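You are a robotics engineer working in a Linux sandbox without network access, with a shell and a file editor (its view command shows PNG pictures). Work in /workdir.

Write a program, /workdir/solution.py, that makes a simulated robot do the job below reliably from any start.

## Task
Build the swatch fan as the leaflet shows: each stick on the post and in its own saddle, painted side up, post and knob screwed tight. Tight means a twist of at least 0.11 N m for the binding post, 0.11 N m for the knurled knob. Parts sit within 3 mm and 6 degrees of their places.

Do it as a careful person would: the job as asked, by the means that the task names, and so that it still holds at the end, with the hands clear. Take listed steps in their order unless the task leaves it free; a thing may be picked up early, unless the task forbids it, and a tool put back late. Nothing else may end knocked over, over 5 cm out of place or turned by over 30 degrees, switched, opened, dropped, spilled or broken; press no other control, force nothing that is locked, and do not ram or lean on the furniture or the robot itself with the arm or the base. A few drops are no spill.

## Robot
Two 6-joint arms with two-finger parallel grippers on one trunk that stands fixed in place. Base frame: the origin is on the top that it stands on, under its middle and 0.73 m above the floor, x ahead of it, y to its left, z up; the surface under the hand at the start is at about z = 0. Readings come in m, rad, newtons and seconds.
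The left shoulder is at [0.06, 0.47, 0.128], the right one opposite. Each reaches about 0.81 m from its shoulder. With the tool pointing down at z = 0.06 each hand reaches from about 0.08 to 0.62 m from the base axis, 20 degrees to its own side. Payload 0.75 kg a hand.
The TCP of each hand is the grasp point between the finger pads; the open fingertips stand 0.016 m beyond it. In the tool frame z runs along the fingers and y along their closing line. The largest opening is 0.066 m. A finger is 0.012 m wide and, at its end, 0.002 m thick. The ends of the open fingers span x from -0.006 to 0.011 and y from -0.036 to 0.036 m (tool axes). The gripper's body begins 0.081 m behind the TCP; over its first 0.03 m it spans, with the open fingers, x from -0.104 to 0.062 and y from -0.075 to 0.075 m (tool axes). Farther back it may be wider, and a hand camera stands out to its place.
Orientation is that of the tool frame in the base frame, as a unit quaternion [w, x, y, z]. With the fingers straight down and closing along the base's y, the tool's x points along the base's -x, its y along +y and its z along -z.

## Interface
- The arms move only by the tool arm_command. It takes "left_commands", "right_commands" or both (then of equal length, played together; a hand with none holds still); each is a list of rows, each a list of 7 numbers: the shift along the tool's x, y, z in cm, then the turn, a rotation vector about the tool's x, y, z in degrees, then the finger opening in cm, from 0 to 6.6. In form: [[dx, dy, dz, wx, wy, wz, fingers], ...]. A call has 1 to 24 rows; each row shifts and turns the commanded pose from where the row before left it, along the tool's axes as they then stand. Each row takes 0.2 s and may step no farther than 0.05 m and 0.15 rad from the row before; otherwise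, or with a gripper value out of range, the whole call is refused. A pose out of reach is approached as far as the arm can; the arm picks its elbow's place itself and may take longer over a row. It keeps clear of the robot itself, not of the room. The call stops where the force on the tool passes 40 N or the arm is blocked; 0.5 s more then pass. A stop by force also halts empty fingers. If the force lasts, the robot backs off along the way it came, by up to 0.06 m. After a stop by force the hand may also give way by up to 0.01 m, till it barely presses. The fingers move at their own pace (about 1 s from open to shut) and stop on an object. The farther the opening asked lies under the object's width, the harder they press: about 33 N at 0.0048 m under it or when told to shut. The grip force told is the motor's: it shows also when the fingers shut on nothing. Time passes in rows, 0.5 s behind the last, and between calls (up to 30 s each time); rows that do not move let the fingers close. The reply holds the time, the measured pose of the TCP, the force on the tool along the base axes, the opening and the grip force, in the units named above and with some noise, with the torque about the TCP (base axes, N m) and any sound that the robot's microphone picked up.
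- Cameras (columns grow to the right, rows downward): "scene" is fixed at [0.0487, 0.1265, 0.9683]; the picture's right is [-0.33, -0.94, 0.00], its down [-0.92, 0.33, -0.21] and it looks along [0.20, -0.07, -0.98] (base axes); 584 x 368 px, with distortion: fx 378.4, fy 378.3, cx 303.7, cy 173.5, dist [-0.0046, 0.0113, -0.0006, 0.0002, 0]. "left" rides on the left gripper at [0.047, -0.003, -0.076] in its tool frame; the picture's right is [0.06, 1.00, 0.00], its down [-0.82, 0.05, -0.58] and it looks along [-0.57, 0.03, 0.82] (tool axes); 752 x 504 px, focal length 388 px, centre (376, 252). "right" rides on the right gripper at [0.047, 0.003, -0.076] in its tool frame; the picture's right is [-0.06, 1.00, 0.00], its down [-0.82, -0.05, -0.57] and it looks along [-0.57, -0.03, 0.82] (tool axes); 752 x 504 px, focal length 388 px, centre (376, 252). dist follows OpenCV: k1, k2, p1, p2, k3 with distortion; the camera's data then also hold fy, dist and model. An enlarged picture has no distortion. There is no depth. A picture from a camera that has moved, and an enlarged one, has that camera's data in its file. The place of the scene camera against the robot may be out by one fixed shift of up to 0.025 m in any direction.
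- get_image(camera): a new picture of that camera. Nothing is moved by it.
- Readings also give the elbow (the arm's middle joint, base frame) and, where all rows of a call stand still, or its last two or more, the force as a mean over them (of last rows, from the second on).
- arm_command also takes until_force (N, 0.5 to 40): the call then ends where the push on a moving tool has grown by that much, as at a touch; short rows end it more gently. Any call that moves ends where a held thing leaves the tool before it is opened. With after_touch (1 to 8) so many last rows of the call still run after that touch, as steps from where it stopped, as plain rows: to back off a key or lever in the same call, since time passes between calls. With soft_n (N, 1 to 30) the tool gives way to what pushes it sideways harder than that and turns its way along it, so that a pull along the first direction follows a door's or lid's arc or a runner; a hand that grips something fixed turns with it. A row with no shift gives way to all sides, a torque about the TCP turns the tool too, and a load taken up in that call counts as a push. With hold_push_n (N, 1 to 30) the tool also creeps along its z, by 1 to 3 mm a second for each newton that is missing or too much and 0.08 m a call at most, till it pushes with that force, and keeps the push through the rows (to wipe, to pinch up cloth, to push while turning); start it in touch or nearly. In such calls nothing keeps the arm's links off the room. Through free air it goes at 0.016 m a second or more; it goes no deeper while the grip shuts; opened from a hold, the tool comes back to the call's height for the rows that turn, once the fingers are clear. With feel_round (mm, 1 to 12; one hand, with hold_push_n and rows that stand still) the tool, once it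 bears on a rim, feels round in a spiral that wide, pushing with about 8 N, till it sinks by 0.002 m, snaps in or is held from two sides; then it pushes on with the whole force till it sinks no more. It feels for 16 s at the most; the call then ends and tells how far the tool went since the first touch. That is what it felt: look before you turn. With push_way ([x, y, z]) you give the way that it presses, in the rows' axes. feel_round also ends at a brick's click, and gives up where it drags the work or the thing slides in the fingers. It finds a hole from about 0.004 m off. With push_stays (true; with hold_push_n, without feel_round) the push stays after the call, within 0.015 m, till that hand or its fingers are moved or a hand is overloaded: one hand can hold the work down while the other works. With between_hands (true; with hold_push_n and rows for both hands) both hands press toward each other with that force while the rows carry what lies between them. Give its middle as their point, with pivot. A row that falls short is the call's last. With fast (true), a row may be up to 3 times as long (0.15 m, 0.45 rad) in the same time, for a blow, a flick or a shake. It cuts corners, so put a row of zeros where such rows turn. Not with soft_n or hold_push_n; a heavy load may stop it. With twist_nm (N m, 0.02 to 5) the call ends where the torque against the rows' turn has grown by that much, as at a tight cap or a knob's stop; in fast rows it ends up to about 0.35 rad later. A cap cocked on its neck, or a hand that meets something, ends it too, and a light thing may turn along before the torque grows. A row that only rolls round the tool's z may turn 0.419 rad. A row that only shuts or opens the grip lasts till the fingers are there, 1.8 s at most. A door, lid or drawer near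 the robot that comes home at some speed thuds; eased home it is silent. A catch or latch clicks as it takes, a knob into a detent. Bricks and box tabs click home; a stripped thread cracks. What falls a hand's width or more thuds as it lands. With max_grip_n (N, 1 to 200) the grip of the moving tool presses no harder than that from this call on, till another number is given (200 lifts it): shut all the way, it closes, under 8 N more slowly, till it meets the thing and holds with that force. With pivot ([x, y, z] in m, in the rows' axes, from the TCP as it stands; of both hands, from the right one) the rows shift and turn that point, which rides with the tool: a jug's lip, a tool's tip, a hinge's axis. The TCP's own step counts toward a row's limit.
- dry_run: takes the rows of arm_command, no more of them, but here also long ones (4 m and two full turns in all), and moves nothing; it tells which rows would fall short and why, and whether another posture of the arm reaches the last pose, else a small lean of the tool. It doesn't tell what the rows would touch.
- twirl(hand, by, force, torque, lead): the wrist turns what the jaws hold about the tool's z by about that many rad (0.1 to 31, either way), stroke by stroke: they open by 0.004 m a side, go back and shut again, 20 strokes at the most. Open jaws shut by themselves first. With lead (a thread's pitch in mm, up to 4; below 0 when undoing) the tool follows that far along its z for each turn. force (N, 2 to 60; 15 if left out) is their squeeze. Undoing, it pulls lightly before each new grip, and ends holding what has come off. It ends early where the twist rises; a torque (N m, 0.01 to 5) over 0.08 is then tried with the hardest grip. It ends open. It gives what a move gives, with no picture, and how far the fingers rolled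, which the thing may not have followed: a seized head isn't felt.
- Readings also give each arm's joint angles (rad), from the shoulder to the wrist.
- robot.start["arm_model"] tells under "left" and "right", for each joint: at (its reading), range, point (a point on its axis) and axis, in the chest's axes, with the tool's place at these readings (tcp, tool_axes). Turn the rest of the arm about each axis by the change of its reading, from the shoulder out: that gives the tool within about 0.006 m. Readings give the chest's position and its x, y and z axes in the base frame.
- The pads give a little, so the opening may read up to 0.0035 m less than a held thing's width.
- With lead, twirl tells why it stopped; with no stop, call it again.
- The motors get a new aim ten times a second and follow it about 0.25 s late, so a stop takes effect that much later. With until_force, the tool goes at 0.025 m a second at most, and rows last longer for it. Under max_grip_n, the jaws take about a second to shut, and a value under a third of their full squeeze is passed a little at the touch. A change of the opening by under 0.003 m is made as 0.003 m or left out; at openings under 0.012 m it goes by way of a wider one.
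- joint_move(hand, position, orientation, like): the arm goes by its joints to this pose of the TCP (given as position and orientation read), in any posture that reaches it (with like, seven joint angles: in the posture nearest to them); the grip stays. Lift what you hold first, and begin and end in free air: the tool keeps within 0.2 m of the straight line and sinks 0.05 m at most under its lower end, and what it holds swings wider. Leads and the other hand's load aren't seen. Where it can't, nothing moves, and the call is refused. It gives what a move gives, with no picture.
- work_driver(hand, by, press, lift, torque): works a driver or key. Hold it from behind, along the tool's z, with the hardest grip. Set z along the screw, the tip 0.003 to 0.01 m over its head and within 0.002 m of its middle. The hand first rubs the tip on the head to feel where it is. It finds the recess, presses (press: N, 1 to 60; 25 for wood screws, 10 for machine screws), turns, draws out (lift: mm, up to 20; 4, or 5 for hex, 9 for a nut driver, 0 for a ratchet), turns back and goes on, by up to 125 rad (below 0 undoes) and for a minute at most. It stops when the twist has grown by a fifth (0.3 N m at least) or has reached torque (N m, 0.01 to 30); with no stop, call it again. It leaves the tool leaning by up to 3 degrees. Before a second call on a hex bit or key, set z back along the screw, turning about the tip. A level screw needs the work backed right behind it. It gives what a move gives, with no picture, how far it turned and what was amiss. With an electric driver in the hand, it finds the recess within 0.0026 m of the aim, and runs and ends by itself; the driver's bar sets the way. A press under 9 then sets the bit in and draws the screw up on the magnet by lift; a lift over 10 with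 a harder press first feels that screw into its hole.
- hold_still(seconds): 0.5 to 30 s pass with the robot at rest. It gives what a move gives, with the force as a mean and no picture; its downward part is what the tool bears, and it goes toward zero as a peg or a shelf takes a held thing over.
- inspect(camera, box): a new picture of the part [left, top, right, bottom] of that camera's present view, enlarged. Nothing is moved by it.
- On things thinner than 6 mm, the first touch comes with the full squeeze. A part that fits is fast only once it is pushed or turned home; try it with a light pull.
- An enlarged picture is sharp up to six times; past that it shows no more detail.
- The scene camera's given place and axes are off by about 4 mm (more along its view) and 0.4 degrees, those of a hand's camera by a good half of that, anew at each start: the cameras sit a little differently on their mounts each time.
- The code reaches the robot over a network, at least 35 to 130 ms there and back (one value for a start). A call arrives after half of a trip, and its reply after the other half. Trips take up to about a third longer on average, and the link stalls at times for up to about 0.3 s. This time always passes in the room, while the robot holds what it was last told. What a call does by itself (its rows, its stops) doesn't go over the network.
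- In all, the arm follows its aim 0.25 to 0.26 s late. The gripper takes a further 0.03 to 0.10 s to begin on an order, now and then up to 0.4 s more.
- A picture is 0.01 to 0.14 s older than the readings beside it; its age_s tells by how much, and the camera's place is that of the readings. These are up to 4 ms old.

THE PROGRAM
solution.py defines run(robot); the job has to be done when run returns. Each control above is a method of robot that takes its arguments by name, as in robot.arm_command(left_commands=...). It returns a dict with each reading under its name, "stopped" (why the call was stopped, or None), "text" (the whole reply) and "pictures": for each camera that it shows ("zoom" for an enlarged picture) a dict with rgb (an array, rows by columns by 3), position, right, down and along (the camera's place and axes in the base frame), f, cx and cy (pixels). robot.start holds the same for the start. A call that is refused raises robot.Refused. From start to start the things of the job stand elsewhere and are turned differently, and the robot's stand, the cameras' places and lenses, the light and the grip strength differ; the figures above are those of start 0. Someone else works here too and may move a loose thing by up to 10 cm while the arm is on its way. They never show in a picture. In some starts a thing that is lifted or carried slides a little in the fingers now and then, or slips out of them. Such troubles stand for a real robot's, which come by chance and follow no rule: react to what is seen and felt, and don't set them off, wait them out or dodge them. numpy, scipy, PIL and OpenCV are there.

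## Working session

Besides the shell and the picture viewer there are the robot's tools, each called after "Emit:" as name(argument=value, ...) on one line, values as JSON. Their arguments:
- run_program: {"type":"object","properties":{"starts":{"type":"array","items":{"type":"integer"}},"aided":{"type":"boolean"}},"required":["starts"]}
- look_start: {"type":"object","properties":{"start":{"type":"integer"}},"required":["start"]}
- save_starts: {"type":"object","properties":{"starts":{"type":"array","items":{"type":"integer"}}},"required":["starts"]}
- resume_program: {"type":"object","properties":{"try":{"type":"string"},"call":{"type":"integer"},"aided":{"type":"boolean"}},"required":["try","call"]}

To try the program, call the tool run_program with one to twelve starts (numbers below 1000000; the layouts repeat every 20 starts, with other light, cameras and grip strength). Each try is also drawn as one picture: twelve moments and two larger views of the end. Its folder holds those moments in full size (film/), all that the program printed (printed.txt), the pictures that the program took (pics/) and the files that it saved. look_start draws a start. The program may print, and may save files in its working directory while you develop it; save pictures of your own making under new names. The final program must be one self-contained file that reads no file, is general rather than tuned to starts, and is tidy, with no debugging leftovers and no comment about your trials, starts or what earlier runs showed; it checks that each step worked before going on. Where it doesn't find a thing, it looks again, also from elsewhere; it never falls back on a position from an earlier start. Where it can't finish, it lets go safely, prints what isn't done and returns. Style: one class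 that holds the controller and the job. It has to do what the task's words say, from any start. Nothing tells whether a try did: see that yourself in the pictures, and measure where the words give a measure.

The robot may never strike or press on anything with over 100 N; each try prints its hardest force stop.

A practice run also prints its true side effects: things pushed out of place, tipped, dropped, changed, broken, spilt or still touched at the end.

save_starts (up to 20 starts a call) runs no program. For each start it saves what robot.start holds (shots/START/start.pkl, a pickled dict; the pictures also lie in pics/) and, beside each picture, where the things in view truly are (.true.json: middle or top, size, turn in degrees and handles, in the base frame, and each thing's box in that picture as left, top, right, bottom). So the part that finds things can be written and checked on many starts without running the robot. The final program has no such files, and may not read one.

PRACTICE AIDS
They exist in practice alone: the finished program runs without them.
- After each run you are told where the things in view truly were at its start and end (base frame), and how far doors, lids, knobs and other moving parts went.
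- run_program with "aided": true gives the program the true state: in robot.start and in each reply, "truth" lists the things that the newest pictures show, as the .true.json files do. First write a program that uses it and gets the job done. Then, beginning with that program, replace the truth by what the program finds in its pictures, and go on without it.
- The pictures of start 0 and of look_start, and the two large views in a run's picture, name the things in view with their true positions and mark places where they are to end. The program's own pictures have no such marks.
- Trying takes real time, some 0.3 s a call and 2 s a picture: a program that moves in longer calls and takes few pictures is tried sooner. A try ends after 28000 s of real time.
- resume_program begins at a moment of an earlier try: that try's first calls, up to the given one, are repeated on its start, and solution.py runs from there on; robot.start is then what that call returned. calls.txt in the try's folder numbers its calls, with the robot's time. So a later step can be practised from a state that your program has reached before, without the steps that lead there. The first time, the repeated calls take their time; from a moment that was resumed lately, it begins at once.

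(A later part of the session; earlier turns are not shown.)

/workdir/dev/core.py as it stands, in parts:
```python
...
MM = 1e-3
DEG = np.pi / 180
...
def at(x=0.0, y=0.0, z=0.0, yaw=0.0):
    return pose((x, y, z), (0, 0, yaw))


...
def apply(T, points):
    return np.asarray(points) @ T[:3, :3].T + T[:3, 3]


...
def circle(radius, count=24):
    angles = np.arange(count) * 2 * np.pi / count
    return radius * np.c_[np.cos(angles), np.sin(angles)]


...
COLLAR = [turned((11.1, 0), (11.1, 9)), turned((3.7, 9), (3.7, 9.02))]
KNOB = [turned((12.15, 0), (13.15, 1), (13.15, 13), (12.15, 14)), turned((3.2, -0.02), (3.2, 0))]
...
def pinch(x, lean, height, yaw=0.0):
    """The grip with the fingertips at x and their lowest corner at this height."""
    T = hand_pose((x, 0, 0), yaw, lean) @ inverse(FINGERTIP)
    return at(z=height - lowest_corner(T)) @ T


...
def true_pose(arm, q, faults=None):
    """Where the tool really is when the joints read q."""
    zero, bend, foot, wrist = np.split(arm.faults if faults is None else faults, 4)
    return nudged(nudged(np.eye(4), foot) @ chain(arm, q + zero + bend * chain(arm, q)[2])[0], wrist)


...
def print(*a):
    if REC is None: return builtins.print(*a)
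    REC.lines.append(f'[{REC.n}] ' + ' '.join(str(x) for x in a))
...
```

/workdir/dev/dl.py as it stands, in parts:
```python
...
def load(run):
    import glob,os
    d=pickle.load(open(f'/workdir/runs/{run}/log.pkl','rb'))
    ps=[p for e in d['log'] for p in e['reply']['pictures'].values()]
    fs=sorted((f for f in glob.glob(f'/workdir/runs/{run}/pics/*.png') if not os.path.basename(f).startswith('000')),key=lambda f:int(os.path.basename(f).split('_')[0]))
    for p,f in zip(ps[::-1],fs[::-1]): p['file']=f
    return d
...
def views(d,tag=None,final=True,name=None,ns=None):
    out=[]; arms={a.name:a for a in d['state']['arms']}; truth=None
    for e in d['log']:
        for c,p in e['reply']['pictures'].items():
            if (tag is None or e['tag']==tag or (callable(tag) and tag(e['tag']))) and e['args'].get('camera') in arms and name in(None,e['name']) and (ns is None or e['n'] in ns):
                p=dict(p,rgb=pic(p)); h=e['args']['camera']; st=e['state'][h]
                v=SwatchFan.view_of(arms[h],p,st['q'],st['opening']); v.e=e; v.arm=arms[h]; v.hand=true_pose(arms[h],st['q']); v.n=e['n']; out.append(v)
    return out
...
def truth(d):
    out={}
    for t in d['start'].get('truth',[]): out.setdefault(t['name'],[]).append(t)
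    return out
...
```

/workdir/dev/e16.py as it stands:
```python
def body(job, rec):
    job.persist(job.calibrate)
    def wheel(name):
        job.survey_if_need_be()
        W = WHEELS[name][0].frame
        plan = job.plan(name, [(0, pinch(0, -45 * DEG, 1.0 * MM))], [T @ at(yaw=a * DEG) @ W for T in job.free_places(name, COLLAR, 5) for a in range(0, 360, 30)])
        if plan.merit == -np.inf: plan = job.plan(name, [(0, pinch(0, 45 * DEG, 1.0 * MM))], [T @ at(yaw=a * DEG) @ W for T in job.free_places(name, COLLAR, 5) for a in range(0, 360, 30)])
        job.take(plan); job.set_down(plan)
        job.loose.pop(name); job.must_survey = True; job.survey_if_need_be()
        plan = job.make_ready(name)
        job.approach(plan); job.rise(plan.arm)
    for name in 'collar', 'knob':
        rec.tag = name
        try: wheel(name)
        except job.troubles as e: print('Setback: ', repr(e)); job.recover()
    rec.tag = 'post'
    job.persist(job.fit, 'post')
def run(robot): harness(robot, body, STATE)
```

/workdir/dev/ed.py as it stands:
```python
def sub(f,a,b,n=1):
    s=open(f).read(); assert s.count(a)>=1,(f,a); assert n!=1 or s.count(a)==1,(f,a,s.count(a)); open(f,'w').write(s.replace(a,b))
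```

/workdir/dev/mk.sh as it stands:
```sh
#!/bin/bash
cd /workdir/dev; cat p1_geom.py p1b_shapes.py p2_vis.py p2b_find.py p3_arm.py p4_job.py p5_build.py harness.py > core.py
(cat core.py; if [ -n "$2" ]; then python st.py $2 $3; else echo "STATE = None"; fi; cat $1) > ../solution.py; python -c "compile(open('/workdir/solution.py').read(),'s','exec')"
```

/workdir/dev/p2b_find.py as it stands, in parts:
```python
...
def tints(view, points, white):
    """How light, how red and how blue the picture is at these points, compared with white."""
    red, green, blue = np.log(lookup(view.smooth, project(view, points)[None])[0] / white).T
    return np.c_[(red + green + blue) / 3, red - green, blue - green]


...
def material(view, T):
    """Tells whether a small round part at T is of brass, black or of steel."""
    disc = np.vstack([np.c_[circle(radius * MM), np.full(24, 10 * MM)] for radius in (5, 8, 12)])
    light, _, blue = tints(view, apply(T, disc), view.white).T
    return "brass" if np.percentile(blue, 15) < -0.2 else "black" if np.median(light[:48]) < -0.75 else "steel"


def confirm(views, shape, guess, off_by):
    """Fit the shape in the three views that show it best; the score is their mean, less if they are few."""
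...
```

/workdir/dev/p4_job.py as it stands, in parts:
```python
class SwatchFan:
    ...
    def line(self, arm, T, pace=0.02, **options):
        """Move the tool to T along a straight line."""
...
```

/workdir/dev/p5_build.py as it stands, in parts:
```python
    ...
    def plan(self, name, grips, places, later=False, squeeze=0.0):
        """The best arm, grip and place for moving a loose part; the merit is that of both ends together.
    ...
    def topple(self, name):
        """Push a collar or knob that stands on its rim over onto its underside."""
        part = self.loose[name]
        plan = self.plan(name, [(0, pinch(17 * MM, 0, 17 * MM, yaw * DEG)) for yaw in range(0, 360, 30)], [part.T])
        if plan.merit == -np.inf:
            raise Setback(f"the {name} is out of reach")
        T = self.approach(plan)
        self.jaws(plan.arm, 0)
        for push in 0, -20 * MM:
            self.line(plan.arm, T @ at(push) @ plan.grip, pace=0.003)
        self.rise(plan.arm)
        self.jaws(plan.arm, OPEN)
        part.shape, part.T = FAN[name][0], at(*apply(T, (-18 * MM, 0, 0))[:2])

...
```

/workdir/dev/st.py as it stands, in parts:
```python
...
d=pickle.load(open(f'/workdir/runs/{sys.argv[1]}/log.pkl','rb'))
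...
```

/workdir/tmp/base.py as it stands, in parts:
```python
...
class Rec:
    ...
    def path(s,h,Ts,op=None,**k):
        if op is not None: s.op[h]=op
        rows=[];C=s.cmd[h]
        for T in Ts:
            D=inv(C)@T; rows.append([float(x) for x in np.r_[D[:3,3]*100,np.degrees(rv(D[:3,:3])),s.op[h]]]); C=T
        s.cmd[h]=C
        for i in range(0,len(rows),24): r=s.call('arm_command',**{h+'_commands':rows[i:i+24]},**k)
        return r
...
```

View /workdir/tmp/m.png

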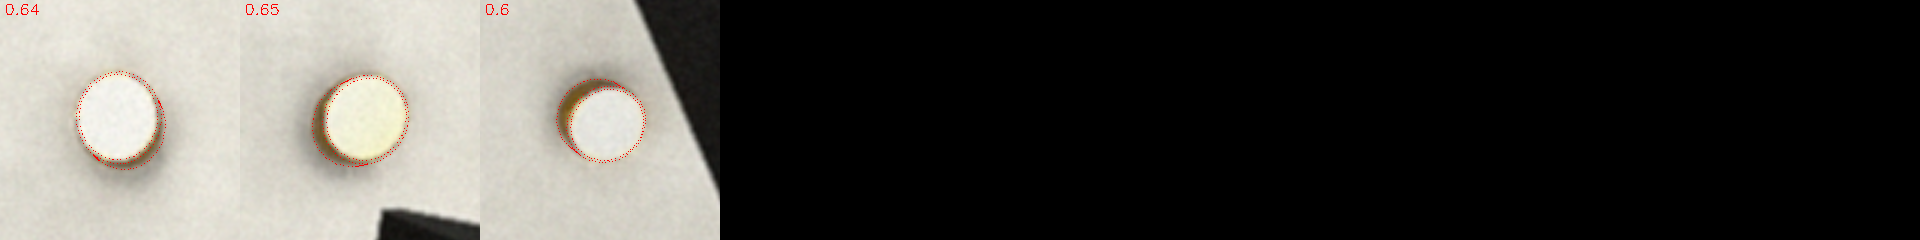

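```bash
cd /workdir/dev; python - <<'E'
from ed import sub
sub('p2b_find.py','''    disc = np.vstack([np.c_[circle(radius * MM), np.full(24, 10 * MM)] for radius in (5, 8, 12)])''','''    disc = MM * np.vstack([np.c_[circle(radius), np.full(24, z)] for radius, z in ((5, 10), (8, 10), (12, 3))])''')
sub('p2b_find.py','np.percentile(blue, 15) < -0.2','np.percentile(blue, 8) < -0.2')
sub('p5_build.py','pinch(17 * MM, 0, 17 * MM, yaw * DEG)','pinch(17 * MM, 0, 11 * MM, yaw * DEG)')
sub('p5_build.py','''        for push in 0, -20 * MM:
            self.line(plan.arm, T @ at(push) @ plan.grip, pace=0.003)''','''        for push in at(), at(-24 * MM, 0, 13 * MM):
            self.line(plan.arm, T @ push @ plan.grip, pace=0.003)''')
sub('p5_build.py','"""Push a collar or knob that stands on its rim over onto its underside."""','"""Tip a collar or knob that stands on its rim over onto its underside, with a rising push."""')
E
./mk.sh e16.py; cat > t61.py <<'E'
from dl import *
import glob,os
def stats(v,T):
    disc = MM * np.vstack([np.c_[circle(radius), np.full(24, z)] for radius, z in ((5, 10), (8, 10), (12, 3))])
    light,_,blue=tints(v,apply(T,disc),v.white).T; return np.percentile(blue,8),np.median(light[:48])
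out={'knob':[],'collar':[],'post':[]}
for r in sorted(glob.glob('/workdir/runs/03[239]_start*')+glob.glob('/workdir/runs/04[01]_start*')):
    try: d=load(os.path.basename(r))
    except Exception: continue
    n0=d['marks']['calibrate'][0]; tr=truth(d)
    vs=[v for v in views(d,ns=[e['n'] for e in d['log'][:n0] if e['name']=='get_image' and e['state'] and true_pose([a for a in d['state']['arms'] if a.name==e['args']['camera']][0],e['state'][e['args']['camera']]['q'])[2,3]>0.27]) if abs(v.hand[2,2])>0.92]
    for n,k,sh in(('knob','knurled knob',KNOB),('collar','spacer collar',COLLAR)):
        s=confirm(vs,sh,at(*tr[k][0]['centre'][:2]),12*MM); a=np.array([stats(*x) for x in s.views])
        if len(a): out[n].append((a[:,0].min(),a[:,1].min()))
for n in('knob','collar'): a=np.array(out[n]); print(n,len(a),np.sort(a[:,0])[[0,1,2,-3,-2,-1]],np.sort(a[:,1])[[0,1,2,-3,-2,-1]])
E
python t61.py; cat st.py
```

```text
knob 45 [-1.02 -1.01 -1.01 -0.24 -0.23 -0.21] [-1.3  -1.28 -0.89  0.1   0.12  0.12]
collar 43 [-0.01 -0.01 -0.    0.01  0.01  0.02] [-1.46 -1.46 -1.43 -0.84 -0.83 -0.8 ]
"""st.py run [mark] -> prints STATE line"""
import sys,pickle,zlib,base64
d=pickle.load(open(f'/workdir/runs/{sys.argv[1]}/log.pkl','rb'))
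if len(sys.argv)>2: n,s=d['marks'][sys.argv[2]]
else: n,s=len(d['log']),pickle.dumps(d['state'])
sys.stderr.write(f'call {n}\n')
print('STATE =',repr(base64.b64encode(zlib.compress(s)).decode()))
```

```bash
cd /workdir/dev; ls; wc -l p*.py; cat mk.sh; cat full.py; grep -n "def material" -A32 p2b_find.py
```

```text
cand.pkl
cl.py
core.py
db.pkl
dl.py
e1.py
e10.py
e11.py
e12.py
e13.py
e14.py
e15.py
e16.py
e2.py
e3.py
e4.py
e5.py
e6.py
e7.py
e8.py
e9.py
ed.py
face.pkl
full.py
harness.py
ins.pkl
mk.sh
o.sh
p1_geom.py
p1b_shapes.py
p2_vis.py
p2b_find.py
p3_arm.py
p4_job.py
p4_v5.py
p5_build.py
p5_old.py
p5_v2.py
p5_v3.py
p5_v4.py
p5_v5.py
poses.pkl
posts.pkl
scan.pkl
sf.py
sh.py
sight.pkl
st.py
sticks.pkl
t1.py
t10.py
t11.py
t12.py
t13.py
t14.py
t15.py
t16.py
t17.py
t18.py
t19.py
t2.py
t20.py
t21.py
t22.py
t23.py
t24.py
t25.py
t26.py
t27.py
t28.py
t29.py
t3.py
t30.py
t31.py
t32.py
t33.py
t34.py
t35.py
t36.py
t37.py
t37b.py
t38.py
t39.py
t4.py
t40.py
t41.py
t42.py
t43.py
t44.py
t45.py
t46.py
t47.py
t48.py
t49.py
t5.py
t50.py
t51.py
t52.py
t53.py
t54.py
t55.py
t56.py
t57.py
t58.py
t59.py
t6.py
t60.py
t61.py
t7.py
t8.py
t9.py
tall.pkl
tr.py
tx.py
   139 p1_geom.py
   126 p1b_shapes.py
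   265 p2_vis.py
   179 p2b_find.py
   106 p3_arm.py
   328 p4_job.py
   308 p4_v5.py
   592 p5_build.py
   395 p5_old.py
   459 p5_v2.py
   517 p5_v3.py
   572 p5_v4.py
   576 p5_v5.py
  4562 total
#!/bin/bash
cd /workdir/dev; cat p1_geom.py p1b_shapes.py p2_vis.py p2b_find.py p3_arm.py p4_job.py p5_build.py harness.py > core.py
(cat core.py; if [ -n "$2" ]; then python st.py $2 $3; else echo "STATE = None"; fi; cat $1) > ../solution.py; python -c "compile(open('/workdir/solution.py').read(),'s','exec')"
def body(job, rec):
    if STATE is not None: job.jaws(job.arms[0], job.arms[0].jaws)
    job.build()
def run(robot): harness(robot, body, STATE)
53:def material(view, T):
54-    """Tells whether a small round part at T is of brass, black or of steel."""
55-    disc = MM * np.vstack([np.c_[circle(radius), np.full(24, z)] for radius, z in ((5, 10), (8, 10), (12, 3))])
56-    light, _, blue = tints(view, apply(T, disc), view.white).T
57-    return "brass" if np.percentile(blue, 8) < -0.2 else "black" if np.median(light[:48]) < -0.75 else "steel"
58-
59-
60-def confirm(views, shape, guess, off_by):
61-    """Fit the shape in the three views that show it best; the score is their mean, less if they are few."""
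62-    outline = apply(guess, corners(shape))
63-    views = sorted((view for view in views if in_sight(view, project(view, outline)).mean() > 0.95),
64-                   key=lambda view: norm(view.camera[:2, 3] - outline.mean(0)[:2]))
65-    sight = SimpleNamespace(shape=shape, T=guess, score=0.0, views=[])
66-    for view in views[:3]:
67-        if sight.views:
68-            fit = fit_shape(view, shape, sight.T, level(3 * MM, 2 * MM, 2 * DEG), 4 * MM)
69-        else:
70-            fit = fit_shape(view, shape, guess, level(5 * MM, 2 * MM, 6 * DEG), off_by)
71-            sight.T = fit.T
72-            if fit.score < 0.4:
73-                break
74-        sight.views.append((view, fit.T))
75-        sight.score += fit.score / (len(views[:3]) + 0.3)
76-    return sight
77-
78-
79-def axis_of(T, length=128 * MM):
80-    return apply(T, [(r, 0, 0) for r in np.linspace(0, length, 17)])
81-
82-
83-def columns_round(shape, T):
84-    """Upright cylinders (x, y, top, radius) that cover a part."""
85-    if shape is STICK:
```

```bash
cd /workdir/dev; cat p1_geom.py p1b_shapes.py
```

```text
from contextlib import suppress
from itertools import combinations, product
from types import SimpleNamespace

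import cv2
import numpy as np
from scipy.optimize import least_squares, linear_sum_assignment
from scipy.spatial import ConvexHull, cKDTree
from scipy.spatial.transform import Rotation

MM = 1e-3
DEG = np.pi / 180
OPEN = 66 * MM
JAW_ROOM = 14 * MM              # the fingers open this much wider than a part
STRAIGHTEST_ELBOW = 33 * DEG
STRAIGHTEST_WRIST = 12 * DEG
CLEAR_HEIGHT = 0.125            # the tool crosses the table no lower than this
HOVER = 50 * MM                 # a part is looked at from this far above its grip
GOOD_PLAN = 20                  # a plan of less merit is weighed against moving the part first
STROKE_END = 2.6                # the wrist's angle at either end of a screwing stroke
LEAD = 1.1 * MM                 # the threads' advance in one turn
TIGHT = 0.18                    # the twist in N m at which screwing ends,
JUST_TIGHT = 0.135              # and the one that will do if the fingers slip before that
LIGHT_GRIP = 4                  # with this grip in N a stick can swing between the fingers
ATTEMPTS = 6                    # a step is given up after so many setbacks

Setback = RuntimeError          # a step did not work; the robot has to let go, look round and try again


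# ------------------------------------------------------------------ poses (4 x 4 matrices)

def pose(place=(0, 0, 0), turn=(0, 0, 0)):
    """The pose with this place and this rotation vector."""
    T = np.eye(4)
    T[:3, :3] = cv2.Rodrigues(np.array(turn, float))[0]
    T[:3, 3] = place
    return T


def at(x=0.0, y=0.0, z=0.0, yaw=0.0):
    return pose((x, y, z), (0, 0, yaw))


def pitched(angle):
    return pose(turn=(0, angle, 0))


def from_axes(place, axes):
    T = pose(place)
    T[:3, :3] = Rotation.from_matrix(np.array(axes, float).T).as_matrix()
    return T


def inverse(T):
    out = np.eye(4)
    out[:3, :3] = T[:3, :3].T
    out[:3, 3] = -T[:3, 3] @ T[:3, :3]
    return out


def apply(T, points):
    return np.asarray(points) @ T[:3, :3].T + T[:3, 3]


def nudged(T, step):
    """T shifted and turned along its own axes."""
    return T @ pose(step[:3], step[3:])


def local_step(A, B):
    """The shift and turn along A's axes that lead from A to B."""
    D = inverse(A) @ B
    sine = np.array([D[2, 1] - D[1, 2], D[0, 2] - D[2, 0], D[1, 0] - D[0, 1]]) / 2
    angle = np.arctan2(norm(sine), (np.trace(D) - 2) / 2)
    return np.r_[D[:3, 3], sine * angle / max(norm(sine), 1e-12)]


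def base_step(A, B):
    """The shift and turn along the base's axes that lead from A to B."""
    return (local_step(A, B).reshape(2, 3) @ A[:3, :3].T).ravel()


def yaw_of(T):
    return np.arctan2(T[1, 0], T[0, 0])


def wrapped(angle):
    return (angle + np.pi) % (2 * np.pi) - np.pi


def norm(v):
    return np.linalg.norm(v, axis=-1)


def cross(a, b):
    return a[..., [1, 2, 0]] * b[..., [2, 0, 1]] - a[..., [2, 0, 1]] * b[..., [1, 2, 0]]


FINGERS_DOWN = pitched(np.pi)


def hand_pose(place, yaw, lean=0.0):
    """Fingers down, the camera looking towards yaw; with lean the fingers point that way too."""
    return at(*place, yaw) @ pitched(-lean) @ FINGERS_DOWN


# ------------------------------------------------------------------ shapes (lists of convex solids)

def solid(corners):
    """The convex hull of these corners (mm), with its faces and the two faces at each edge."""
    corners = np.array(corners, float) * MM
    hull = ConvexHull(corners)
    planes = hull.equations
    edges = np.array([[*np.delete(triangle, k), face, other]
                      for face, (triangle, others) in enumerate(zip(hull.simplices, hull.neighbors))
                      for k, other in enumerate(others)
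                      if other > face and planes[face, :3] @ planes[other, :3] < 0.9999])
    sides = planes[edges[:, 2:]]
    distinct = np.unique(np.round(planes, 5) + 0.0, axis=0, return_index=True)[1]
    return SimpleNamespace(ends=corners[edges[:, :2]], sides=sides, planes=planes[distinct],
                           sharp=(sides[:, 0, :3] * sides[:, 1, :3]).sum(1) < 0.9, frame=np.eye(4))


def placed(shape, T):
    return [SimpleNamespace(**{**vars(part), "frame": T @ part.frame}) for part in shape]


def prism(outline, low, high):
    return solid([(x, y, z) for z in (low, high) for x, y in outline])


def circle(radius, count=24):
    angles = np.arange(count) * 2 * np.pi / count
    return radius * np.c_[np.cos(angles), np.sin(angles)]


def turned(*profile):
    """A round solid from its (radius, height) pairs."""
    return solid([(x, y, z) for radius, z in profile for x, y in circle(radius)])


PLATE_TOP, STUD_TOP, POST_LEDGE, POST_TOP, REST_TOP = MM * np.array([12, 20, 71, 80, 15])
LEAFLET_TOP, LEAFLET_LEAN = 0.265, 0.53             # a leaflet leans back by this share of its height
SADDLES = [at(z=(24 + 3.1 * k) * MM, yaw=(77 - 14 * k) * DEG) for k in range(12)]


def stand_shape():
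    """A half-round plate with the stud at the origin and twelve forked saddles round its rim."""
    rim = [(x, y) for x, y in circle(87.8, 72) if x > -1]
    shape = [prism(rim + [(-27.8, 87.8), (-27.8, -87.8)], 0, 12), turned((3, 12), (3, 18.5), (2, 20))]
    for saddle in SADDLES:
        parts = [prism([(r, t) for r in (74.6, 82.5) for t in (-8.85, 8.85)], 12 - saddle[2, 3] / MM, 0)]
        cheek = (6.2, 0), (6.2, 3.2), (8.5, 6.1), (8.85, 6.1), (8.85, 0)
        parts += [solid([(r, side * t, z) for r in (74.6, 82.5) for t, z in cheek]) for side in (-1, 1)]
        shape += placed(parts, saddle)
    return shape


def stick_shape():
    """The ring's hole is at the origin, the underside at z = 0 and the nail along x."""
    oval = np.sign(circle(1)) * abs(circle(1)) ** np.where(circle(1)[:, :1] > 0, 0.73, 0.54) * (19, 8.6)
    layers = (109, 1, 1.6), (109, 0.94, 3.7), (104, 0.5, 5.2)
    nail = solid([(middle + x * size, y * size, z) for middle, size, z in layers for x, y in oval])
    nail.sharp[:] = False
    seam = prism([(x, y) for x in (4.6, 9.5) for y in (-5.4, 5.4)], 2, 3.3)
    seam.ends, seam.sides, seam.sharp = seam.ends[:0], seam.sides[:0], seam.sharp[:0]
    return [turned((8.1, 0), (8.1, 3)), turned((3.74, 3), (3.74, 3.02)), seam, nail,
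            prism([(x, y) for x in (6, 91.5) for y in (-5.66, 5.66)], 0, 3)]


STAND, STICK = stand_shape(), stick_shape()
POST = [turned((11.5, 0), (12.5, 1), (12.5, 11), (11.5, 12)), turned((3, 12), (3, 61)),
        turned((2.9, 61), (2.9, 66.7), (1.8, 68))]
COLLAR = [turned((11.1, 0), (11.1, 9)), turned((3.7, 9), (3.7, 9.02))]
KNOB = [turned((12.15, 0), (13.15, 1), (13.15, 13), (12.15, 14)), turned((3.2, -0.02), (3.2, 0))]
LYING = at(z=14.2 * MM) @ pitched(99.8 * DEG)       # the post on its side, its tip towards x
LYING_POST = placed(POST, LYING)
WHEELS = {name: placed(shape, at(z=radius * MM) @ pitched(np.pi / 2) @ at(z=-middle * MM))   # on the rim, top towards x
          for name, shape, radius, middle in (("collar", COLLAR, 11.1, 4.5), ("knob", KNOB, 13.15, 7))}
FINGERTIP = pose((2.5 * MM, 0, 15.6 * MM))

# A finger's visible edges and its whole outline, in the tool frame, with the jaws shut.
FINGER_EDGES = MM * np.array([[(14.39, 12.12, -10.48), (9.36, 0.14, 15.44)],
                              [(5.8, -0.05, 15.7), (-1.5, -0.17, 15.41)],
                              [(-1.38, -0.05, 14.39), (-15.55, 3.89, -24.93)]])
FINGER_OUTLINE = MM * np.array([(18, 60, -30), (17.4, 18, -23.6), (8.5, 0.3, 15.7), (-2.4, -0.2, 15.4),
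                                (-20.9, 5.5, -41.2), (-20, 60, -40)])
TRUNK_OUTLINE = MM * np.array([(0, 40, 10), (0, 22, 260), (0, -22, 260), (0, -40, 10)])


def lowest_corner(T):
    """How high the lowest corner of the fingertips is, with the tool at T."""
    return apply(T, MM * np.array([(-1.5, 0, 15.5), (8.5, 0, 15.6)]))[:, 2].min()


def both_fingers(points, opening):
    return [(points + [0, opening / 2, 0]) * [1, side, 1] for side in (-1, 1)]

# The nails in the leaflet's order, lowest first: how light, how red and how blue each is beside its stick.
NAILS = {"red": (-0.54, 0.7, 0.01), "orange": (-0.26, 0.43, -0.31), "yellow": (-0.28, 0.07, -0.69),
         "green": (-0.34, -0.5, -0.32), "teal": (-0.41, -0.66, 0.06), "blue": (-0.32, -0.2, 0.51),
         "purple": (-0.39, 0.31, 0.59), "pink": (-0.1, 0.39, 0.27), "brown": (-0.58, 0.4, -0.19),
         "grey": (-0.13, -0.13, 0.14), "white": (0.0, -0.02, 0.05), "black": (-0.77, -0.04, 0.13)}

# Every part in the order of building: its shape and its place on the stand.
FAN = {"post": (POST, at(z=PLATE_TOP)),
       **{name: (STICK, SADDLES[k] @ at(z=-0.1 * k * MM) @ pitched(-0.1 * k / 78)) for k, name in enumerate(NAILS)},
       "collar": (COLLAR, at(z=60 * MM)), "knob": (KNOB, at(z=POST_LEDGE))}
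SCREWS = "post", "knob"
NAIL_POINTS = MM * np.array([(x, y, 4.5) for x in range(98, 123, 3) for y in range(-4, 5, 2)])


# ------------------------------------------------------------------ grips (poses of the tool in a part's frame)

def pinch(x, lean, height, yaw=0.0):
    """The grip with the fingertips at x and their lowest corner at this height."""
    T = hand_pose((x, 0, 0), yaw, lean) @ inverse(FINGERTIP)
    return at(z=height - lowest_corner(T)) @ T


SCREW_GRIP = pinch(-2 * MM, 0, 2 * MM)


def round_grips(leans):
    return [(abs(lean) / 5, pinch(0, lean * DEG, 1.5 * MM)) for lean in leans]


def on_rest(T):
    return abs(T[2, 3] - REST_TOP) < 5 * MM


def stick_grips(resting, places=(0,)):
    """Grips across a stick, so many mm from its hole.

    On its rest the fingertips can go below it; on the table a leaning hand takes it near its lowest corner."""
    grips = []
    for x, yaw, lean in product(places, (0, np.pi), (0, 12, -12, 24, -24)):
        if resting:
            drawback, grip = abs(lean) / 5, pinch(x * MM, lean * DEG, (-3.5 - abs(lean) / 24) * MM, yaw)
        else:
            drawback, grip = (lean / 6) ** 2, pinch((x + 2 * np.sign(lean) * np.cos(yaw)) * MM, lean * DEG, 0.2 * MM, yaw)
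        grips.append((drawback + yaw + x / 15, grip))
    return grips


# The tool's way, in a stick's frame, that swings the stick past upright and then trails its nail over the table.
TURN_OVER = [at(x * MM, 0, z * MM) @ pitched(turn * DEG) @ pinch(3.3 * MM, -35 * DEG, 0.2 * MM, np.pi)
             for x, z, turn in ((0, 0, 0), (0, 90, 30), (5, 135, 70), (18, 135, 105),
                                (18, 127, 105), (62, 113, 105), (96, 90, 92), (124, 58, 78), (138, 25, 65))]
# Poses from which the camera sees all of a stick.
STICK_VIEWS = [(lean / 5, pinch((64 - 30 * np.cos(yaw)) * MM, lean * DEG, HOVER, yaw))
               for yaw in np.arange(4) * np.pi / 2 for lean in (0, 20)]


def width_in(shape, grip):
    """How wide a part of this shape is where the grip holds it."""
    if shape is STICK:
        return MM * (16.2 if (grip @ FINGERTIP)[0, 3] < 10 * MM else 11.3)
    return MM * (6 if shape is LYING_POST else 22 if shape is COLLAR else 25)


def all_turns(shape, T):
    """The poses that are as good as T for a part of this shape."""
    is_round = shape is POST or shape is COLLAR or shape is KNOB
    return [T @ at(yaw=yaw * DEG) for yaw in range(0, 360, 20)] if is_round else [T]
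```

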